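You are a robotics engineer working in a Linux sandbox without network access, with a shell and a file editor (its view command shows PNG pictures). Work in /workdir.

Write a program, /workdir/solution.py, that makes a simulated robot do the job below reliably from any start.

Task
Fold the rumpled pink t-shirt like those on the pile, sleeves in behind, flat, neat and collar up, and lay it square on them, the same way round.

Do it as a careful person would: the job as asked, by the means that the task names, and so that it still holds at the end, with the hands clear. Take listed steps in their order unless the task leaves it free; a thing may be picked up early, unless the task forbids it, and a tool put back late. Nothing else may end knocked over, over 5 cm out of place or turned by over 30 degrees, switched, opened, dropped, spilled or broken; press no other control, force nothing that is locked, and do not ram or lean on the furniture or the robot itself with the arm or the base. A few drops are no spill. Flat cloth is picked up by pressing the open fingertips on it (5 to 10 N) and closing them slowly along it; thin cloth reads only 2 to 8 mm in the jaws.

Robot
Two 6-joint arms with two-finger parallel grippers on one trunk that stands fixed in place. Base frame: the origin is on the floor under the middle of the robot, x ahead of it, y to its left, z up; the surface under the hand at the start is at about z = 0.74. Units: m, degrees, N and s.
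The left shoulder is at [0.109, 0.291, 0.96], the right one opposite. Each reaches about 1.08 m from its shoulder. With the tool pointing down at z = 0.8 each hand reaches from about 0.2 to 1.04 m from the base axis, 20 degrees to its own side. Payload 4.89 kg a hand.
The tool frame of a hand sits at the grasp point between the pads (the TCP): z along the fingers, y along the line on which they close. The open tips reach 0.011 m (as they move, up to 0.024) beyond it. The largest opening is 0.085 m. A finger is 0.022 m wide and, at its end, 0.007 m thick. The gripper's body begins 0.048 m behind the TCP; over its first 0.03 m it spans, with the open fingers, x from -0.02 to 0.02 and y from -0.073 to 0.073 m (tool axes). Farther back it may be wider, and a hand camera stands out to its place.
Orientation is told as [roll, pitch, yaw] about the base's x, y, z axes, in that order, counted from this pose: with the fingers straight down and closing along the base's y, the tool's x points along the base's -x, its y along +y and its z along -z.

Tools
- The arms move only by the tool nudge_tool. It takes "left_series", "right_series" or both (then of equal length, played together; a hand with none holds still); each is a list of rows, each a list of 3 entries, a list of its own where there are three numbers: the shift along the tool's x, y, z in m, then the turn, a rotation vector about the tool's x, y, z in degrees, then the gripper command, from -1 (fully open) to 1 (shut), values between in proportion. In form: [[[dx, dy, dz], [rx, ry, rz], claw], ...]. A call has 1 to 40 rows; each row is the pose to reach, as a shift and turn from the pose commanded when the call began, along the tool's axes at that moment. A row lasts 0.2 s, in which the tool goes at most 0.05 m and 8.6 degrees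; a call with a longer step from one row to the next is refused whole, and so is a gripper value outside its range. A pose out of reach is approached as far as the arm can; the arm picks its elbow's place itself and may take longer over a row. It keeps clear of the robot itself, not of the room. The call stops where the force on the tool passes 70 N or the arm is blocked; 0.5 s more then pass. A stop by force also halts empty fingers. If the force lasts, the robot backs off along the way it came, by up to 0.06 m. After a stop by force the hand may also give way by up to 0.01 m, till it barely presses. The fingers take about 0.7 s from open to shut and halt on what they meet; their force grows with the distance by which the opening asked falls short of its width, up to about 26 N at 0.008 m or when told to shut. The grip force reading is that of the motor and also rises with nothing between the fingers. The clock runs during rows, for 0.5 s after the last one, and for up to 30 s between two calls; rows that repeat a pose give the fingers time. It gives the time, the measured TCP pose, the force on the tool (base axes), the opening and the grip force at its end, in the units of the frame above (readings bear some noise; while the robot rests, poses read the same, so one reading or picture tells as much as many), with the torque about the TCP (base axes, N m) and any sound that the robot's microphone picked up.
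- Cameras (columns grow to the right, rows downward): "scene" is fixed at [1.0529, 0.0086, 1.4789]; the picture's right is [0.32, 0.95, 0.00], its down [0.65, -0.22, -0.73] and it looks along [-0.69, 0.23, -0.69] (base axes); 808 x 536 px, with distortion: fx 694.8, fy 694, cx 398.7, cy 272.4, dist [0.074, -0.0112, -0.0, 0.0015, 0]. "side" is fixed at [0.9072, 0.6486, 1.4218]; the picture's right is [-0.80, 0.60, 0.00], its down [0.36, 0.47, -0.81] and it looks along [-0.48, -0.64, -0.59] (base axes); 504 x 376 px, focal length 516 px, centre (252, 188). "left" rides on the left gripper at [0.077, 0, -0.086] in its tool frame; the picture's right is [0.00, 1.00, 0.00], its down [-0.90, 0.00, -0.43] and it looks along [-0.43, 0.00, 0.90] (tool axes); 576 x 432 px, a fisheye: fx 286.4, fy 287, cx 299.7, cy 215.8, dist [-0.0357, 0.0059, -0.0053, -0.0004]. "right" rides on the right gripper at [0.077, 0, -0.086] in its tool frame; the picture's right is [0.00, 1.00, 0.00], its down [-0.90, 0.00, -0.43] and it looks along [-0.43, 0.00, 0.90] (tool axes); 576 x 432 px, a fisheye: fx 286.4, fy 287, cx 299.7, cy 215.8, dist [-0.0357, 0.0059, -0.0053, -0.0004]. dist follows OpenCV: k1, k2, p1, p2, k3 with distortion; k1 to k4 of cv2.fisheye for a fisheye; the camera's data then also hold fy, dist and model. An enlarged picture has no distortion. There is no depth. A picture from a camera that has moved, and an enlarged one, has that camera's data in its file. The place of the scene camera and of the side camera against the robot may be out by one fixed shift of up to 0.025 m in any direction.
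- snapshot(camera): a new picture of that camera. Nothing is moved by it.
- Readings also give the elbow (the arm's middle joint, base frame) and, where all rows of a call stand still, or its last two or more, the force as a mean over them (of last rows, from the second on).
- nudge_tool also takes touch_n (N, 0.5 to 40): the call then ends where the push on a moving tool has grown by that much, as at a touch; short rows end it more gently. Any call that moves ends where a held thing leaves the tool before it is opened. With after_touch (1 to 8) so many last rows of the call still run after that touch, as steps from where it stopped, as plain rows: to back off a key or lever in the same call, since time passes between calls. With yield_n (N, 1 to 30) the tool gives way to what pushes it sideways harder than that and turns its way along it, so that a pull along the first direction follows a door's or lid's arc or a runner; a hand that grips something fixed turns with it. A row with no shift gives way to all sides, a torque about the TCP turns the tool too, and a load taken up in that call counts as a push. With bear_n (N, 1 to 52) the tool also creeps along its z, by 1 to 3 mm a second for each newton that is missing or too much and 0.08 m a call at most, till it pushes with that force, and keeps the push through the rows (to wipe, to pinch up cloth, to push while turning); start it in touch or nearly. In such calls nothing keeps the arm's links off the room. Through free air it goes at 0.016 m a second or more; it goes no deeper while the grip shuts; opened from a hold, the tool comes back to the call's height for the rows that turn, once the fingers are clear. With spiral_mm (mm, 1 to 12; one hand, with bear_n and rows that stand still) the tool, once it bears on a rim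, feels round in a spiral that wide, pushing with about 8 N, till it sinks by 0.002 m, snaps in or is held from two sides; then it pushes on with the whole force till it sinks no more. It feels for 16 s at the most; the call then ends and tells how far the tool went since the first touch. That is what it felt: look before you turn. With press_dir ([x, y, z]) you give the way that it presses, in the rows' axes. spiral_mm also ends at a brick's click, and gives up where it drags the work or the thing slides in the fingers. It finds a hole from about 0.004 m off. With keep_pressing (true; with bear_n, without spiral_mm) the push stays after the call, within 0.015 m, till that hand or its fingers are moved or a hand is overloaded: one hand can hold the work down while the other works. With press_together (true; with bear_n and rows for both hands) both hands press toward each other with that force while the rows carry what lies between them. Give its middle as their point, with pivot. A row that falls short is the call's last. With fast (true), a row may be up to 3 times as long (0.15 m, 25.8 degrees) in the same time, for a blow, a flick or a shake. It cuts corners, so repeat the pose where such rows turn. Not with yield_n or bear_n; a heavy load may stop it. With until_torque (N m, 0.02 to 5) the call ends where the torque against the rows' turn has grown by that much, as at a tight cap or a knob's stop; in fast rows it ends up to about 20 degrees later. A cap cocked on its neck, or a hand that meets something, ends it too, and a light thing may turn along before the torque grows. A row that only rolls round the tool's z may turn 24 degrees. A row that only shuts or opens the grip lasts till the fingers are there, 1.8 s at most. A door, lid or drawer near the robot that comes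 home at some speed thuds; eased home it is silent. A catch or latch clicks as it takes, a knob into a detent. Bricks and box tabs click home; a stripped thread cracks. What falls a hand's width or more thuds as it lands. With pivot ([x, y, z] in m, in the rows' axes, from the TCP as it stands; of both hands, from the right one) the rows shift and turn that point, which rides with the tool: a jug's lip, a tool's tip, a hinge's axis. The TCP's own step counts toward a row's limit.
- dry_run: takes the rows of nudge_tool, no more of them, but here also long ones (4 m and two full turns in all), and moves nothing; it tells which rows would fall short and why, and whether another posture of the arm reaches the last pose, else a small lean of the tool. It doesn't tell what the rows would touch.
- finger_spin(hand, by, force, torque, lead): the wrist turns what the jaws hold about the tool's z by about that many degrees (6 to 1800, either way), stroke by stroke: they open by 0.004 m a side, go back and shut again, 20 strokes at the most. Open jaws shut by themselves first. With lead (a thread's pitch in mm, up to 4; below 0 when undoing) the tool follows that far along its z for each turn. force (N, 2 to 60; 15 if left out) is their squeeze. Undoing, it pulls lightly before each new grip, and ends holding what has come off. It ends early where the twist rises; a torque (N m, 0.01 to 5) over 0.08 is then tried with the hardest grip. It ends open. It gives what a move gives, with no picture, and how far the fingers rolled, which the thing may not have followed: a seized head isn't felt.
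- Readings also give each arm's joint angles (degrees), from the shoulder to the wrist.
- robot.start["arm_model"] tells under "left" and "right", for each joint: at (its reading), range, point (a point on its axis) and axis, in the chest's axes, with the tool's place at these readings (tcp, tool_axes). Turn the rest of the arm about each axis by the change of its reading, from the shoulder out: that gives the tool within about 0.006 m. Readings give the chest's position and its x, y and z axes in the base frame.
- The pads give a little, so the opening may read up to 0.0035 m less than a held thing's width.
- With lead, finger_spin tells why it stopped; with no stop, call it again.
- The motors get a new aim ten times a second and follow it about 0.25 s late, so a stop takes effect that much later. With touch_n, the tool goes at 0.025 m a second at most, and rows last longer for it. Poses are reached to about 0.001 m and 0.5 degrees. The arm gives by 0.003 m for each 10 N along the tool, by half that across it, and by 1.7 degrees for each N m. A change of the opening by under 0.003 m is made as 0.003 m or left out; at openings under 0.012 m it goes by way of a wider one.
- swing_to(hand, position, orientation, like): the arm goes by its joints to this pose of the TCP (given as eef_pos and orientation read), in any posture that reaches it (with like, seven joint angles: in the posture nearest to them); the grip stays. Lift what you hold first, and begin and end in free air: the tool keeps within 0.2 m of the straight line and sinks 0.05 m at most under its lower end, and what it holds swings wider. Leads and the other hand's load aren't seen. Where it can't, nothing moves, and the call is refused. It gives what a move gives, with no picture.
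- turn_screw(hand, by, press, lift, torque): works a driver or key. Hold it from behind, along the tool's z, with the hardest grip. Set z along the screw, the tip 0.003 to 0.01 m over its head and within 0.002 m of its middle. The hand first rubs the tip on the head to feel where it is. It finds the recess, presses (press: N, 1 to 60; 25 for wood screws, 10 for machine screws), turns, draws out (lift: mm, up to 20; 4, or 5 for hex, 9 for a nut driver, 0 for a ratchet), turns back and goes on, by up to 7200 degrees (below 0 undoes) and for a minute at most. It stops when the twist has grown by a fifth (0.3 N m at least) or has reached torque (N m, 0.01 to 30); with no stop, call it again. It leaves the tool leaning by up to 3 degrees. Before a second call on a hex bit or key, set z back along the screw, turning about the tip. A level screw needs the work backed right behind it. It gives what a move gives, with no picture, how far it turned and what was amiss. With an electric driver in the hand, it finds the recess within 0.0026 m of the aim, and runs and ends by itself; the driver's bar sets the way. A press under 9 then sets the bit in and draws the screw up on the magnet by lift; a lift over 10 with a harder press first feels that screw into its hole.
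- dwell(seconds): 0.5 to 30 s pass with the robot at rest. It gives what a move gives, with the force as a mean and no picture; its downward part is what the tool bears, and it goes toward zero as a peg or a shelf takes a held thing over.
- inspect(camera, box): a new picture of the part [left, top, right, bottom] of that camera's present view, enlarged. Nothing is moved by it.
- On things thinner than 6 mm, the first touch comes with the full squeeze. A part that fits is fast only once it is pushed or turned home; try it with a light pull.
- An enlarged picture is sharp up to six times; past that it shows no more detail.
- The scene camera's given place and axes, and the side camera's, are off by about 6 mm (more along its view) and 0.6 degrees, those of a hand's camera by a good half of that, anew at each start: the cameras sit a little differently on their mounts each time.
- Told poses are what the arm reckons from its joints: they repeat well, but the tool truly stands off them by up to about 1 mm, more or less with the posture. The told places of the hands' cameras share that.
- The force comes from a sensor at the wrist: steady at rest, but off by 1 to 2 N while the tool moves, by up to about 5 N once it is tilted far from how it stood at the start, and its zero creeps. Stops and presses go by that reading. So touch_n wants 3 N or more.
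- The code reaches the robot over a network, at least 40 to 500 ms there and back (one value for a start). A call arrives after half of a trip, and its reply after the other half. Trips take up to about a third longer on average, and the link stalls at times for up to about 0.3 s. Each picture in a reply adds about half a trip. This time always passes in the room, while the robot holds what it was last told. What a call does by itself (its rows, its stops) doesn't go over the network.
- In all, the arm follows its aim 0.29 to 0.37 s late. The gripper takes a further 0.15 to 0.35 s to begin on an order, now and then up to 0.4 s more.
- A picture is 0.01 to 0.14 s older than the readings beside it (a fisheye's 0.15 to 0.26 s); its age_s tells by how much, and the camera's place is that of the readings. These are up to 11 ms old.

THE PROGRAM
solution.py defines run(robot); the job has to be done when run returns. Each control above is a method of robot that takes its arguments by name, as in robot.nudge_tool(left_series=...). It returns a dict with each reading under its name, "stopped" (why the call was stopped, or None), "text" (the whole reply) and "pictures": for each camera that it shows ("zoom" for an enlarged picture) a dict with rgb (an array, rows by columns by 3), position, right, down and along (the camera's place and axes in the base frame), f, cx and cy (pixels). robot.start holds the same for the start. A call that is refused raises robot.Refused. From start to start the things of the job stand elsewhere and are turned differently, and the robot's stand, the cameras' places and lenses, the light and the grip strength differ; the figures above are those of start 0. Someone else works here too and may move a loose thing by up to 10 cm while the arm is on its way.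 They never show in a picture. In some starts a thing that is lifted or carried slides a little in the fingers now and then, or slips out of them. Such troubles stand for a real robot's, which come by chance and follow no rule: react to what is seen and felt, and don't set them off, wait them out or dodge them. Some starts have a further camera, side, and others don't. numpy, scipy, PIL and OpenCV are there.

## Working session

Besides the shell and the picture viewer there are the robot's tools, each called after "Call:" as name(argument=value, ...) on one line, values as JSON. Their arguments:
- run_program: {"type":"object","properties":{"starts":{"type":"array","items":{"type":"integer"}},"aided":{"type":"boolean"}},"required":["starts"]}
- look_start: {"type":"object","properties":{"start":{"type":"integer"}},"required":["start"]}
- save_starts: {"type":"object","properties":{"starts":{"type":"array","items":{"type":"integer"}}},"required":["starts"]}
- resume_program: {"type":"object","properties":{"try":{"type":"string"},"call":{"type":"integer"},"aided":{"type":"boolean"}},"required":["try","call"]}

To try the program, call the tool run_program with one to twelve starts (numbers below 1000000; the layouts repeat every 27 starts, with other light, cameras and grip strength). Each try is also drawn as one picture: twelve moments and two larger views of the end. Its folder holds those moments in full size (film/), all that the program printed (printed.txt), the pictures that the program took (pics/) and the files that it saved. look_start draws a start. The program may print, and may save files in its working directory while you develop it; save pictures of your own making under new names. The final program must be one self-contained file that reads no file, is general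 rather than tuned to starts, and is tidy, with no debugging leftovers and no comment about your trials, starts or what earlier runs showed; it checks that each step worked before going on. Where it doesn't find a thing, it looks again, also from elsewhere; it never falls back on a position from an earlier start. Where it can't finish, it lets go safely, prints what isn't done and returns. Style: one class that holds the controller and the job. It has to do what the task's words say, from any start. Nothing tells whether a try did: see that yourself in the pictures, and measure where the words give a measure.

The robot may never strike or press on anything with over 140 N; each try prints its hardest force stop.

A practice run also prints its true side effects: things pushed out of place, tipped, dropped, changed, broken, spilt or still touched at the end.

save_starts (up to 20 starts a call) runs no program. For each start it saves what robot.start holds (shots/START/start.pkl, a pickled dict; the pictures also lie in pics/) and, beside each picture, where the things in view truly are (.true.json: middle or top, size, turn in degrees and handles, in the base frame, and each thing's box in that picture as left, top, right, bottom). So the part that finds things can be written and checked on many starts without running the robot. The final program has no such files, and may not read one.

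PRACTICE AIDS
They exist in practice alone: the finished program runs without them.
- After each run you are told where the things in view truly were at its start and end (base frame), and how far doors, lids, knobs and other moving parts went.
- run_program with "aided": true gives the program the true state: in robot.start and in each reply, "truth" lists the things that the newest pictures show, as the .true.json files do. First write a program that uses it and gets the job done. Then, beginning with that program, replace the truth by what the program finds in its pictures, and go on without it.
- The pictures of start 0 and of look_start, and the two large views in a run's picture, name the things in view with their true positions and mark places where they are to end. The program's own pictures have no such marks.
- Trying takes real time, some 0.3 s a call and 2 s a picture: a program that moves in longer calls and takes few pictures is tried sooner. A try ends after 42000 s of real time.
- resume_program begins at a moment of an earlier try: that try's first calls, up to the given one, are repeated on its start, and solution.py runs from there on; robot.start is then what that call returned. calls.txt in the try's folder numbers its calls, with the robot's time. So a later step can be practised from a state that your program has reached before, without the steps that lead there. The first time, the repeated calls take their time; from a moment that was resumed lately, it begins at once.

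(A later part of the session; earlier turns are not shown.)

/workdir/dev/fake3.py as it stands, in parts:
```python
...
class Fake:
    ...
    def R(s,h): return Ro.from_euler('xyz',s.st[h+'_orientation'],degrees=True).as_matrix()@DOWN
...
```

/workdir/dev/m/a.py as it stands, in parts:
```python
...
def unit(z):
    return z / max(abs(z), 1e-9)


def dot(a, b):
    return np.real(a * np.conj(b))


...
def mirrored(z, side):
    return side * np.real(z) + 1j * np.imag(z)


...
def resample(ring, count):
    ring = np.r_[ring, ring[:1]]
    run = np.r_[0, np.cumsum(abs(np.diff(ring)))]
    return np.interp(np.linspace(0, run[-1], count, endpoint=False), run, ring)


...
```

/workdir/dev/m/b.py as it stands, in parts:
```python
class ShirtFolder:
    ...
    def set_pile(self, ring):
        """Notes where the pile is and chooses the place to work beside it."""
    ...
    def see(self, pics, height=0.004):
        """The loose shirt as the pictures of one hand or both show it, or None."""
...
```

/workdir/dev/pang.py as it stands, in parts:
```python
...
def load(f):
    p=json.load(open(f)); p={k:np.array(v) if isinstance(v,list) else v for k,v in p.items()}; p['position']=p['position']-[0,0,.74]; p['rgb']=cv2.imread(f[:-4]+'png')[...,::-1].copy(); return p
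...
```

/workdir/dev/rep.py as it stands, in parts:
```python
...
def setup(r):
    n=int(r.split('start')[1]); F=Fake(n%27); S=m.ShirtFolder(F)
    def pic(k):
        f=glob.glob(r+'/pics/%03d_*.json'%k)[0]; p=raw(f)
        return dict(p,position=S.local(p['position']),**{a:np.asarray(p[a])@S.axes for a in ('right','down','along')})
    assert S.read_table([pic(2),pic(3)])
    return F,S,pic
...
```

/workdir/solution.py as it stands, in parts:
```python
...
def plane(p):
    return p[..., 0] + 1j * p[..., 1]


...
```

View /workdir/pics/b.png

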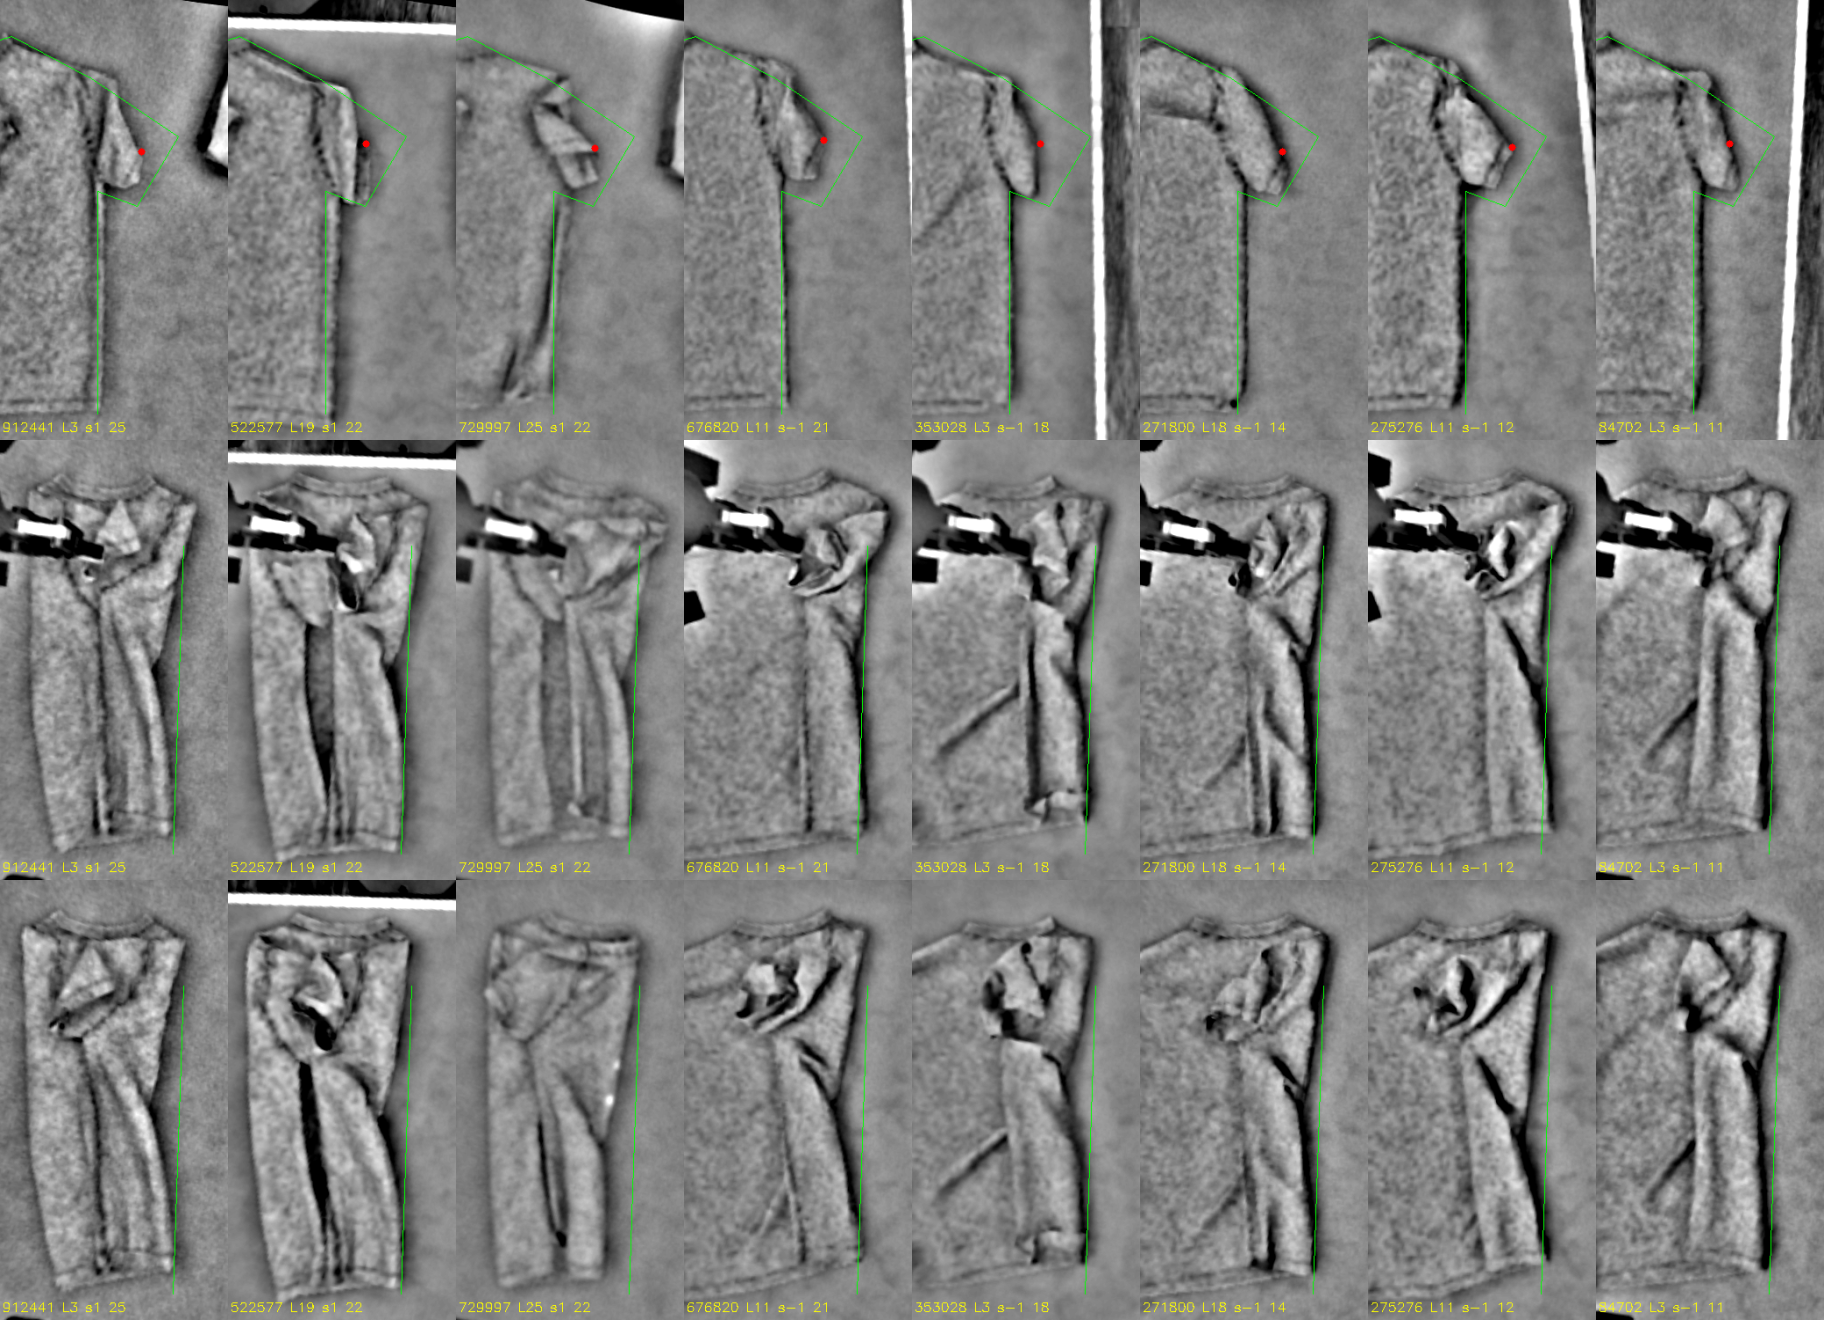

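View /workdir/pics/a.png

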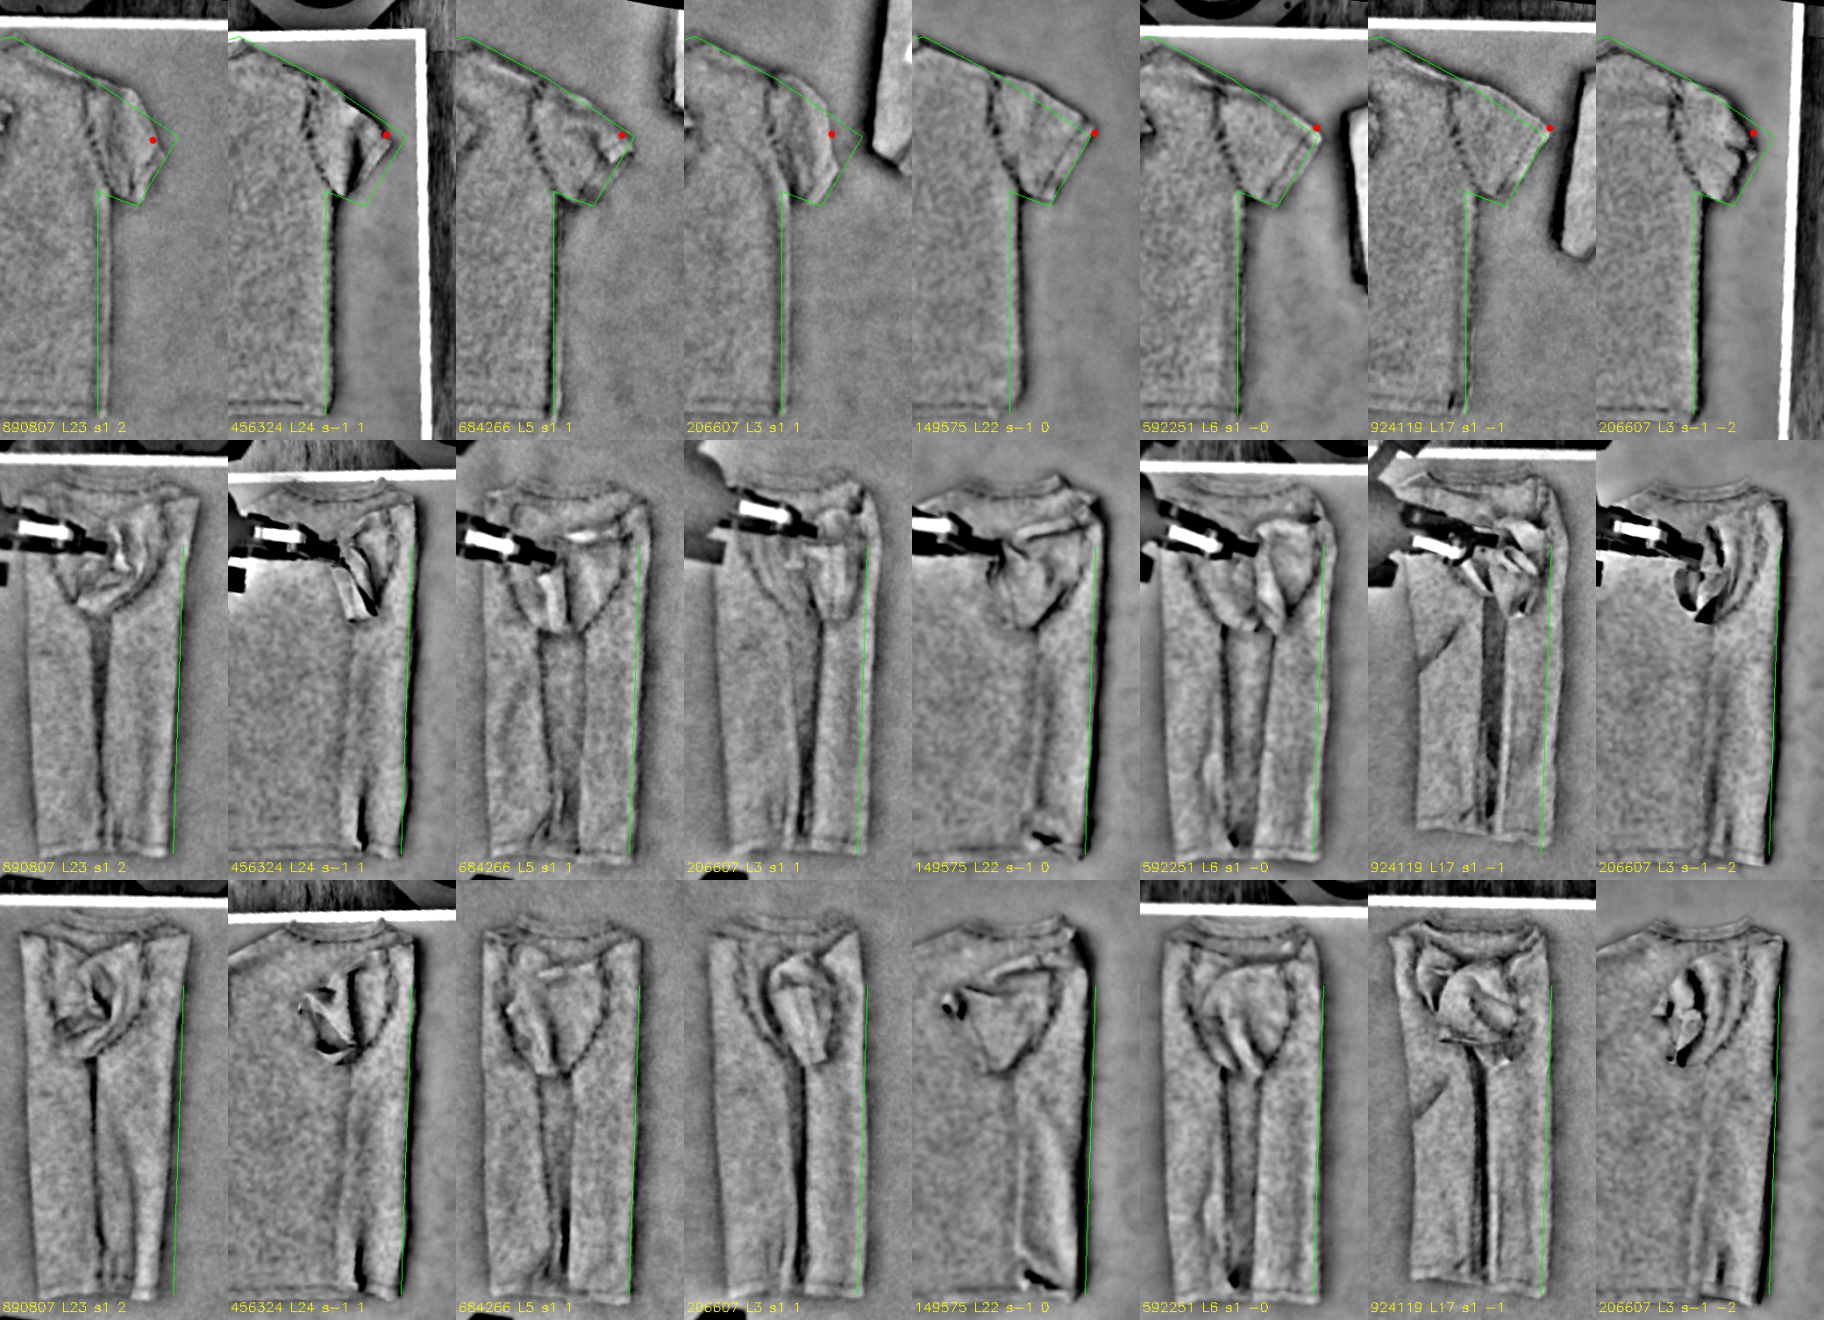

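```bash
cd /workdir && cat > dev/dent2.py <<'E'
import sys,pickle; sys.path.insert(0,'/workdir/dev')
from stages import m,np,cv2
from types import SimpleNamespace as N
np.set_printoptions(legacy='1.25',suppress=True,precision=2,linewidth=200)
T=pickle.load(open('dev/sides.pkl','rb')); R={(d['r'],d['ks'][0]):d for d in pickle.load(open('dev/shear.pkl','rb'))}
C=[]; seam=m.unit(m.TIP-m.SHOULDER)
for t in T:
    d=R[t['r'],t['ks'][0]]
    for i,side in enumerate((-1,1)):
        p=t[side]['mid']; dent=(p[1]*.14+p[6]*.12)/.26-p[3]
        h=m.mirrored((d['rings'][i]-t['o'])/t['ac'],side); pile=m.resample(d['b'].ring,200); ring=d['rings'][i]
        cramped=ring[abs(ring[:,None]-pile).min(1)<.05]; free=ring.imag<cramped.imag.min(initial=pile.imag.min()-.035)
        sl=h[(h.real>.16)&(h.imag>.2)&free]; tip=sl[np.argmin(abs(sl-m.SHOULDER-.105*seam)-.5*sl.real)]
        off=m.SHOULDER+abs(tip-m.SHOULDER)*seam-tip
        C.append(N(dent=dent,t=t,side=side,tip=tip,off=off,p=p,a=t[side]['after'],h=h,reach=abs(tip-m.SHOULDER),sh=abs(h-m.SHOULDER).min()))
if __name__=='__main__':
    f=lambda x:' '.join('%3.0f'%v for v in x)
    C.sort(key=lambda c:-m.dot(c.off,1j*seam))
    for c in C[:60]: print(c.t['r'][5:8],'%6d L%2d s%2d'%(c.t['n'],c.t['n']%27,c.side),'tip',np.round(1000*c.tip),'off %3.0f reach %3.0f dent %3.0f'%(1000*m.dot(c.off,1j*seam),1000*c.reach,c.dent),'| mid',f(c.p),'| after',f(c.a))
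    x=np.array([1000*m.dot(c.off,1j*seam) for c in C])
    for lo,hi in ((-30,-5),(-5,0),(0,5),(5,10),(10,15),(15,20),(20,30),(30,60)):
        s=[c for c,v in zip(C,x) if lo<=v<hi]
        if s: print(lo,hi,len(s),'dent %.1f sd %.1f'%(np.mean([c.dent for c in s]),np.std([c.dent for c in s])),'mid',f(np.mean([c.p for c in s],0)),'| after',f(np.mean([c.a for c in s],0)),'| sd',f(np.std([c.a for c in s],0)))
E
python3 dev/dent2.py
```

```text
022 353028 L 3 s-1 tip (187+306j) off  38 reach  85 dent  18 | mid  40  83  80  72  81  91  98 | after  52  81  76  66  67  77  84
030 271800 L18 s-1 tip (202+297j) off  37 reach 101 dent  14 | mid  78  76  73  69  81  86  90 | after  80  78  73  67  77  84  88
018 912441 L 3 s 1 tip (202+298j) off  37 reach 100 dent  25 | mid  75  72  65  56  73  80  93 | after  79  76  69  56  65  72  81
029 729997 L25 s 1 tip (199+301j) off  35 reach  95 dent  22 | mid  75  78  74  71  84  94 111 | after  49  51  48  55  66  74  81
030 271800 L18 s 1 tip (207+296j) off  35 reach 104 dent   6 | mid  56  60  61  63  62  75  81 | after  61  64  67  67  66  78  85
028  84702 L 3 s-1 tip (192+306j) off  35 reach  88 dent  11 | mid  72  73  72  70  79  87  90 | after  74  73  70  64  71  79  84
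028 678348 L 0 s 1 tip (198+304j) off  34 reach  93 dent  10 | mid  78  81  82  79  81  90  96 | after  82  83  84  79  77  84  88
018 275497 L16 s-1 tip (209+299j) off  31 reach 104 dent  -1 | mid  65  66  71  75  82  85  84 | after  69  68  73  75  80  83  82
019 522577 L19 s 1 tip (198+307j) off  31 reach  90 dent  22 | mid  77  77  72  66  83  92 100 | after  79  77  69  60  75  80  84
019 667123 L 7 s 1 tip (208+300j) off  31 reach 102 dent  10 | mid  72  73  69  69  77  84  87 | after  80  83  79  79  85  90  93
018 275276 L11 s-1 tip (205+303j) off  30 reach  98 dent  12 | mid  90  83  78  77  80  84  97 | after  82  79  63  63  70  75  80
029 861114 L 3 s-1 tip (211+301j) off  29 reach 103 dent   2 | mid  81  85  85  88  92  94  96 | after  77  77  76  76  81  82  84
028 309243 L12 s 1 tip (205+306j) off  28 reach  95 dent   9 | mid  70  73  72  73  82  89  92 | after  76  77  78  79  84  89  92
029 676820 L11 s-1 tip (200+310j) off  27 reach  89 dent  21 | mid  88  85  81  74  84  89 106 | after  68  79  67  54  64  72  78
019 236181 L12 s 1 tip (206+306j) off  27 reach  96 dent   5 | mid  60  65  70  73  82  89  92 | after  64  67  70  73  82  87  90
020  74747 L11 s-1 tip (210+305j) off  26 reach 100 dent  10 | mid  77  76  72  75  81  84  96 | after  74  68  60  59  66  71  76
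030 169162 L 7 s 1 tip (204+309j) off  26 reach  93 dent   2 | mid  78  83  87  88  88  93  99 | after  73  81  83  84  84  87  89
019 822511 L10 s-1 tip (203+311j) off  24 reach  90 dent   8 | mid  77  77  74  78  86  91  98 | after  75  73  66  67  74  77  80
022 818207 L26 s 1 tip (214+306j) off  23 reach 101 dent   3 | mid  70  75  78  79  82  87  91 | after  70  75  78  79  80  85  89
018 917826 L15 s-1 tip (200+315j) off  23 reach  85 dent   2 | mid  87  87  86  90  93  95  97 | after  81  82  81  83  88  89  91
019 419979 L21 s-1 tip (211+308j) off  23 reach  98 dent   7 | mid  71  75  77  79  83  85  98 | after  69  69  67  63  71  75  80
028 323448 L15 s-1 tip (200+316j) off  23 reach  84 dent   7 | mid  66  68  65  66  71  76  80 | after  67  67  64  66  72  77  82
029 629821 L19 s 1 tip (223+301j) off  22 reach 110 dent   5 | mid  60  66  71  73  79  87  93 | after  64  72  73  75  81  89  95
030 236720 L11 s 1 tip (217+305j) off  22 reach 104 dent   4 | mid  78  81  82  83  85  91  95 | after  78  79  80  82  83  89  91
028 678348 L 0 s-1 tip (218+305j) off  21 reach 105 dent   2 | mid  80  73  72  75  79  82  84 | after  80  73  72  75  79  82  84
028 765304 L16 s-1 tip (217+306j) off  21 reach 103 dent   0 | mid  80  83  85  89  93  95  96 | after  80  81  82  85  88  91  90
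018 361413 L18 s 1 tip (212+310j) off  21 reach  97 dent   4 | mid  78  84  85  88  89  94 100 | after  76  80  81  80  83  86  92
019 475834 L13 s-1 tip (223+304j) off  20 reach 109 dent   2 | mid  77  80  84  84  87  89  93 | after  71  74  78  82  85  87  91
029 273146 L14 s-1 tip (221+305j) off  20 reach 107 dent   2 | mid  71  74  77  80  85  90  92 | after  71  72  73  76  81  84  86
030 924119 L17 s-1 tip (215+309j) off  19 reach 100 dent  10 | mid  75  77  74  79  86  89 102 | after  73  69  62  65  70  75  77
020 606370 L 4 s-1 tip (207+315j) off  19 reach  89 dent   6 | mid  77  76  73  76  83  87  89 | after  74  72  71  73  81  85  89
028 890807 L23 s 1 tip (215+310j) off  19 reach  99 dent   2 | mid  70  73  77  82  84  91  97 | after  60  63  69  72  76  81  85
022 275396 L23 s-1 tip (214+310j) off  19 reach  98 dent   3 | mid  74  77  78  82  85  88  94 | after  70  73  76  80  83  86  88
029 292434 L24 s 1 tip (208+315j) off  18 reach  91 dent   4 | mid  54  61  63  69  74  81  88 | after  60  67  73  73  78  85  91
018 361413 L18 s-1 tip (210+314j) off  18 reach  93 dent   3 | mid  87  86  85  86  89  91  92 | after  83  80  79  80  83  88  92
019 475834 L13 s 1 tip (215+313j) off  17 reach  97 dent   4 | mid  71  76  78  80  85  91  95 | after  77  80  80  82  85  87  89
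018 912441 L 3 s-1 tip (220+310j) off  16 reach 103 dent   0 | mid  82  88  89  94  95  96 101 | after  77  78  81  82  83  82  85
020 206607 L 3 s-1 tip (216+312j) off  16 reach  98 dent   5 | mid  72  74  78  79  85  90  97 | after  68  72  72  71  75  80  87
020 206607 L 3 s 1 tip (216+313j) off  16 reach  98 dent   6 | mid  76  81  79  83  91  94  99 | after  82  81  75  75  81  84  87
029 729997 L25 s 1 tip (220+311j) off  16 reach 102 dent   4 | mid  72  79  81  83  88  94  98 | after  76  79  81  83  86  90  92
019 863034 L 6 s-1 tip (208+319j) off  16 reach  88 dent   5 | mid  78  79  77  81  89  92  94 | after  79  75  73  73  81  85  90
022 275396 L23 s 1 tip (214+315j) off  15 reach  94 dent   5 | mid  70  79  82  82  87  94  98 | after  74  79  78  80  85  88  92
029 861114 L 3 s 1 tip (221+311j) off  15 reach 103 dent   3 | mid  80  89  91  93  96 101 103 | after  78  81  85  85  86  89  89
022  68794 L25 s 1 tip (219+312j) off  15 reach 100 dent   6 | mid  77  83  87  87  92  93 104 | after  59  65  69  73  76  81  86
020 248339 L20 s-1 tip (220+311j) off  15 reach 102 dent   1 | mid  79  83  86  86  89  90  90 | after  80  85  87  88  91  92  93
028 149483 L11 s 1 tip (213+317j) off  14 reach  93 dent   3 | mid  68  70  72  74  78  83  84 | after  72  72  74  76  80  85  87
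030 169162 L 7 s-1 tip (220+312j) off  14 reach 101 dent   8 | mid  85  82  78  82  90  94 100 | after  83  78  68  72  79  84  86
028 765304 L16 s 1 tip (205+323j) off  14 reach  83 dent   2 | mid  87  90  89  92  93  95  98 | after  79  82  83  86  89  93  96
020 159721 L16 s-1 tip (204+324j) off  13 reach  81 dent   9 | mid  84  83  80  82  90  93  99 | after  84  79  73  73  79  81  85
020 746727 L15 s-1 tip (212+320j) off  13 reach  90 dent   2 | mid  88  89  90  93  94  96 103 | after  68  73  74  79  80  84  87
022 638613 L 9 s-1 tip (226+310j) off  13 reach 107 dent  -2 | mid  89  90  93  95  96  98  96 | after  89  90  89  91  90  90  90
030 921993 L24 s 1 tip (212+319j) off  13 reach  91 dent   2 | mid  64  72  75  79  82  88  93 | after  66  72  77  80  83  87  92
020 486758 L 2 s-1 tip (219+315j) off  12 reach  98 dent   3 | mid  83  89  89  93  97  99 104 | after  73  77  79  82  85  89  92
028 688150 L 1 s 1 tip (223+312j) off  12 reach 103 dent   1 | mid  67  74  77  80  81  87  89 | after  71  76  77  82  85  89  91
020 486758 L 2 s 1 tip (220+314j) off  12 reach 100 dent   5 | mid  78  84  86  87  91  96 103 | after  67  72  74  75  81  84  87
030 583702 L16 s-1 tip (220+315j) off  12 reach 100 dent  -4 | mid  73  75  80  86  86  88  88 | after  71  73  78  82  84  86  88
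022 167958 L18 s-1 tip (210+322j) off  12 reach  88 dent   8 | mid  90  84  78  78  84  88  88 | after  88  82  78  74  78  84  86
028 890807 L23 s-1 tip (219+316j) off  12 reach  98 dent  -2 | mid  86  91  97  98 100 101 103 | after  82  85  89  90  90  91  93
028 384635 L20 s-1 tip (219+317j) off  11 reach  97 dent  -1 | mid  74  77  84  88  91  93  98 | after  68  73  76  82  85  87  88
020 294544 L 1 s-1 tip (226+313j) off  11 reach 105 dent   5 | mid  79  88  84  88  92  94  99 | after  59  66  70  70  76  78  81
-30 -5 50 dent -0.4 sd 2.1 mid  82  87  90  93  94  97  99 | after  82  85  87  88  89  91  91 | sd   5   4   3   3   3   3   3
-5 0 28 dent 0.6 sd 1.9 mid  83  88  90  94  96  99 102 | after  79  82  85  86  87  89  90 | sd   8   7   6   5   5   5   4
0 5 19 dent -0.0 sd 2.1 mid  82  86  89  92  95  98 100 | after  77  81  82  84  85  88  89 | sd   6   5   4   4   4   3   4
5 10 16 dent 1.4 sd 2.2 mid  76  81  84  88  91  95  99 | after  71  76  78  80  84  87  90 | sd   6   4   3   3   3   2   2
10 15 24 dent 2.7 sd 3.6 mid  79  82  84  86  90  93  97 | after  73  76  77  79  83  86  88 | sd   9   7   7   7   6   5   5
15 20 16 dent 4.2 sd 2.1 mid  74  78  79  82  87  91  96 | after  73  75  75  77  81  85  88 | sd   6   5   5   5   4   4   4
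20 30 16 dent 5.7 sd 4.7 mid  75  77  78  80  84  89  94 | after  73  75  74  74  79  83  86 | sd   5   5   7   9   7   6   6
30 60 11 dent 13.6 sd 7.3 mid  71  75  72  70  78  86  94 | after  72  74  70  66  73  80  85 | sd  12   9   9   8   6   5   4
```

```bash
cd /workdir && grep -n "seam" dev/sol_01*.py dev/final_01[678].py | grep -i "held\|tip" | cut -c1-220; cat > dev/draw.py <<'E'
import sys,pickle,os; sys.path.insert(0,'/workdir/dev')
from rep import *
from dent2 import C,R,seam
from multiprocessing import Pool
LV=np.arange(.03,.40,.02)
def one(i):
    c=C[i]; t=c.t; d=R[t['r'],t['ks'][0]]; F,S,pic=setup(t['r']); S.set_pile(d['b'].ring); j=int(c.side>0)
    S.see({0:pic(t['ks'][j]),1:pic(t['ks'][j]+1)})
    ring=S.see({t[c.side]['hand']:pic(t['mids'][j])}).ring; h=m.mirrored((ring-t['o'])/t['ac'],c.side); g=m.mirrored((d['rings'][j+1]-t['o'])/t['ac'],c.side)
    prof=lambda h:[1000*h[abs(h.imag-l)<.01].real.max(initial=0) for l in LV]
    return 1000*(h[abs(h.imag-.35)<.03].real.max()-.089),prof(h),prof(g)
if not os.path.exists('dev/draw.pkl'): pickle.dump(Pool(2).map(one,range(len(C))),open('dev/draw.pkl','wb'))
D=pickle.load(open('dev/draw.pkl','rb')); ex=np.array([d[0] for d in D]); M=np.array([d[1] for d in D]); A=np.array([d[2] for d in D])
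draw=np.where(ex>0,12+2*np.minimum(ex,30),0); off=np.array([1000*m.dot(c.off,1j*seam) for c in C]); side=np.array([c.side for c in C])
if __name__=='__main__':
    f=lambda x:' '.join('%3.0f'%v for v in x); print('         ',f(LV*100))
    for lo,hi in ((-1,1),(1,20),(20,28),(28,36),(36,44),(44,54),(54,80)):
        s=(draw>=lo)&(draw<hi); print(lo,hi,s.sum(),'off %.0f'%off[s].mean()); print('   mid   ',f(M[s].mean(0))); print('   after ',f(A[s].mean(0))); print('   sd    ',f(A[s].std(0)))
    for name,sl in (('hem',slice(0,3)),('waist',slice(8,12)),('chest',slice(14,18))):
        X=np.c_[np.ones(len(C)),M[:,8:12].mean(1)-88,M[:,12:15].mean(1)-92,M[:,15:18].mean(1)-98,draw-30,off]; y=A[:,sl].mean(1)
        k=np.linalg.lstsq(X,y,rcond=None)[0]; print(name,k,'sd %.1f -> %.1f'%(y.std(),(y-X@k).std()))
E
python3 dev/draw.py
```

```text
dev/sol_011.py:1004:        seam = unit(TIP - SHOULDER)
dev/sol_012.py:1012:        seam, line = unit(TIP - SHOULDER), unit(TOP_CREASE + 0.012 - HEM_CREASE)
dev/sol_012.py:1016:        tip = sleeve[np.argmin(abs(sleeve - SHOULDER - 0.105 * seam) - 0.5 * sleeve.real)]
dev/sol_012.py:1024:        held = SHOULDER + abs(tip - SHOULDER) * seam - depth * mirrored(out / across, side)
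dev/sol_013.py:1041:        seam, line = unit(TIP - SHOULDER), unit(TOP_CREASE + 0.012 - HEM_CREASE)
dev/sol_013.py:1045:        tip = sleeve[np.argmin(abs(sleeve - SHOULDER - 0.105 * seam) - 0.5 * sleeve.real)]
dev/sol_013.py:1053:        held = SHOULDER + abs(tip - SHOULDER) * seam - depth * mirrored(out / across, side)
dev/sol_014.py:1046:        seam, line = unit(TIP - SHOULDER), unit(TOP_CREASE + 0.012 - HEM_CREASE)
dev/sol_014.py:1050:        tip = sleeve[np.argmin(abs(sleeve - SHOULDER - 0.105 * seam) - 0.5 * sleeve.real)]
dev/sol_014.py:1058:        held = SHOULDER + abs(tip - SHOULDER) * seam - depth * mirrored(out / across, side)
dev/sol_015.py:1068:        seam, line = unit(TIP - SHOULDER), unit(TOP_CREASE + 0.012 - HEM_CREASE)
dev/sol_015.py:1072:        tip = sleeve[np.argmin(abs(sleeve - SHOULDER - 0.105 * seam) - 0.5 * sleeve.real)]
dev/sol_015.py:1080:        held = SHOULDER + abs(tip - SHOULDER) * seam - depth * mirrored(out / across, side)
dev/sol_016dev.py:1070:        seam, line = unit(TIP - SHOULDER), unit(TOP_CREASE + 0.012 - HEM_CREASE)
dev/sol_016dev.py:1074:        tip = sleeve[np.argmin(abs(sleeve - SHOULDER - 0.105 * seam) - 0.5 * sleeve.real)]
dev/sol_016dev.py:1082:        held = SHOULDER + abs(tip - SHOULDER) * seam - depth * mirrored(out / across, side)
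dev/final_016.py:1051:        seam, line = unit(TIP - SHOULDER), unit(TOP_CREASE + 0.012 - HEM_CREASE)
dev/final_016.py:1055:        tip = sleeve[np.argmin(abs(sleeve - SHOULDER - 0.105 * seam) - 0.5 * sleeve.real)]
dev/final_016.py:1063:        held = SHOULDER + abs(tip - SHOULDER) * seam - depth * mirrored(out / across, side)
dev/final_017.py:1051:        seam, line = unit(TIP - SHOULDER), unit(TOP_CREASE + 0.012 - HEM_CREASE)
dev/final_017.py:1055:        tip = sleeve[np.argmin(abs(sleeve - SHOULDER - 0.105 * seam) - 0.5 * sleeve.real)]
dev/final_017.py:1063:        held = SHOULDER + abs(tip - SHOULDER) * seam - depth * mirrored(out / across, side)
dev/final_018.py:1051:        seam, line = unit(TIP - SHOULDER), unit(TOP_CREASE + 0.012 - HEM_CREASE)
dev/final_018.py:1055:        tip = sleeve[np.argmin(abs(sleeve - SHOULDER - 0.105 * seam) - 0.5 * sleeve.real)]
dev/final_018.py:1063:        held = SHOULDER + abs(tip - SHOULDER) * seam - depth * mirrored(out / across, side)
            3   5   7   9  11  13  15  17  19  21  23  25  27  29  31  33  35  37  39
-1 1 12 off 13
   mid     72  72  72  73  73  74  74  75  75  76  78  79  81  82  84  86  86  86  78
   after   74  74  75  75  76  76  76  77  77  78  79  80  82  84  86  87  88  87  87
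   sd       7   6   6   5   5   5   5   5   6   6   5   5   4   4   3   3   3   4   3
1 20 16 off 9
   mid     75  76  77  78  79  80  80  81  81  82  83  84  85  87  88  90  90  91  90
   after   76  77  78  79  80  80  81  81  82  83  84  85  86  87  89  90  91  91  91
   sd       6   6   6   6   6   6   6   6   6   6   6   6   5   4   4   3   2   2   2
20 28 35 off 6
   mid     76  78  79  80  81  82  83  84  84  86  86  87  89  90  92  94  95  94  93
   after   77  78  79  80  81  82  82  83  83  84  85  86  87  88  90  91  92  92  91
   sd       6   6   6   6   6   6   6   6   6   7   6   6   5   4   4   4   3   3   3
28 36 44 off 4
   mid     80  82  83  84  85  86  87  87  88  89  90  91  92  94  95  97  98  98  97
   after   79  80  81  82  82  82  82  83  84  84  85  85  86  87  89  90  91  91  90
   sd       6   6   5   5   5   6   6   6   6   6   6   5   4   4   3   3   3   2   3
36 44 39 off 3
   mid     82  84  86  87  88  89  89  90  90  91  93  94  95  97  98 100 102 102 101
   after   80  81  82  83  83  84  84  84  84  84  84  85  86  87  87  88  89  89  89
   sd       7   7   7   6   6   6   7   7   8   9   8   7   6   6   5   5   4   4   4
44 54 26 off 4
   mid     83  85  86  87  88  88  89  90  91  93  94  95  96  98 100 102 105 107 102
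   after   76  77  77  77  77  77  77  77  78  78  79  80  81  83  84  85  86  87  87
   sd       9   8   8   7   8   8   8   9   9   9   8   7   7   6   6   6   5   5   6
54 80 8 off 6
   mid     85  87  88  89  90  91  91  92  92  94  96  98  99 102 104 109 114 115 114
   after   69  70  71  72  72  73  73  73  74  74  75  76  78  79  81  82  84  85  86
   sd      13  13  13  13  12  12  13  12  12  13  12  10   9   8   7   6   5   3   2
hem [76.68  0.11  0.95 -1.83  0.43 -0.11] sd 7.4 -> 6.1
waist [82.87  0.64  0.37 -0.77 -0.08 -0.16] sd 7.5 -> 3.3
chest [88.89  0.04  0.41 -0.37 -0.1  -0.08] sd 4.4 -> 3.3
```

```bash
cd /workdir && cat > /tmp/r.py <<'E'
import sys,warnings; warnings.simplefilter('ignore'); sys.path.insert(0,'/workdir/dev')
from shear2 import *
G=[d for d in T if abs(d['turn'])<20 and d['w'][0]<.2 and abs(d['c'][0])<.02]
print(len(G))
y=np.array([d['turn']+2.5*(int(d['r'][5:8])<20)*0 for d in G]); 
for d in G:
    d['fa']=d['axis']+d['foldang']; d['near']=(m.plane(np.array([0,0,0]))==0)*(d['n']%27 in (3,5,9,11,18,22,25)); d['old']=int(d['r'][5:8])<22
    z=(d['rings'][0]-d['o'])/(-1j*d['ac'])
for cols in (['axis'],['foldang'],['axis','fa'],['axis','fa','near','old']):
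    X=np.array([[1]+[d[c] for c in cols] for d in G],float); k=np.linalg.lstsq(X,y,rcond=None)[0]; print(cols,k,'sd %.2f -> %.2f'%(y.std(),(y-X@k).std()))
print('fa',np.mean([d['fa'] for d in G]),np.std([d['fa'] for d in G]),'axis',np.std([d['axis'] for d in G]))
y=np.array([1000*d['shift'].imag for d in G])
for cols in (['axis'],['axis','fa','near','old']):
    X=np.array([[1]+[d[c] for c in cols] for d in G],float); k=np.linalg.lstsq(X,y,rcond=None)[0]; print('shift',cols,k,'sd %.2f -> %.2f'%(y.std(),(y-X@k).std()))
E
python3 /tmp/r.py; grep -n "along(-2.5)\|along(-[0-9.]*)$" dev/final_0*.py; grep -n "aim = " runs/0{18,19,20}_*/solution.py | sed 's/_start[0-9]*//' | sort | uniq -c
```

```text
89
['axis'] [0.68 1.11] sd 4.00 -> 3.20
['foldang'] [ 1.16 -1.25] sd 4.00 -> 3.01
['axis', 'fa'] [ 1.04  1.31 -0.96] sd 4.00 -> 2.98
['axis', 'fa', 'near', 'old'] [ 0.21  1.3  -0.94  0.67  1.35] sd 4.00 -> 2.89
fa 0.38842623572173407 1.309906714226509 axis 2.1583824034016477
shift ['axis'] [-0.56 -1.57] sd 7.88 -> 7.10
shift ['axis', 'fa', 'near', 'old'] [-0.46 -1.49 -0.43  0.67 -0.38] sd 7.88 -> 7.08
dev/final_016.py:1156:        aim = pile.axis * along(-2.5)
dev/final_017.py:1156:        aim = pile.axis * along(-2.5)
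dev/final_018.py:1161:        aim = pile.axis * along(-2.5)
dev/final_019.py:1165:        aim = pile.axis * along(-2.5)
dev/final_022.py:1171:        aim = pile.axis * along(-2.5)
dev/final_027.py:1182:        aim = pile.axis * along(-2.5)
dev/final_029.py:1199:        aim = pile.axis * along(-2.5)
dev/final_030.py:1200:        aim = pile.axis * along(-2.5)
     12 runs/018/solution.py:1161:        aim = pile.axis * along(-2.5)
     12 runs/018/solution.py:1169:            holds, strain, aim = {LEFT: (0j, 0j)}, -0.01, pile.axis
     12 runs/019/solution.py:1165:        aim = pile.axis * along(-2.5)
     12 runs/019/solution.py:1173:            holds, strain, aim = {LEFT: (0j, 0j)}, -0.01, pile.axis
     12 runs/020/solution.py:1165:        aim = pile.axis * along(-2.5)
     12 runs/020/solution.py:1173:            holds, strain, aim = {LEFT: (0j, 0j)}, -0.01, pile.axis
```

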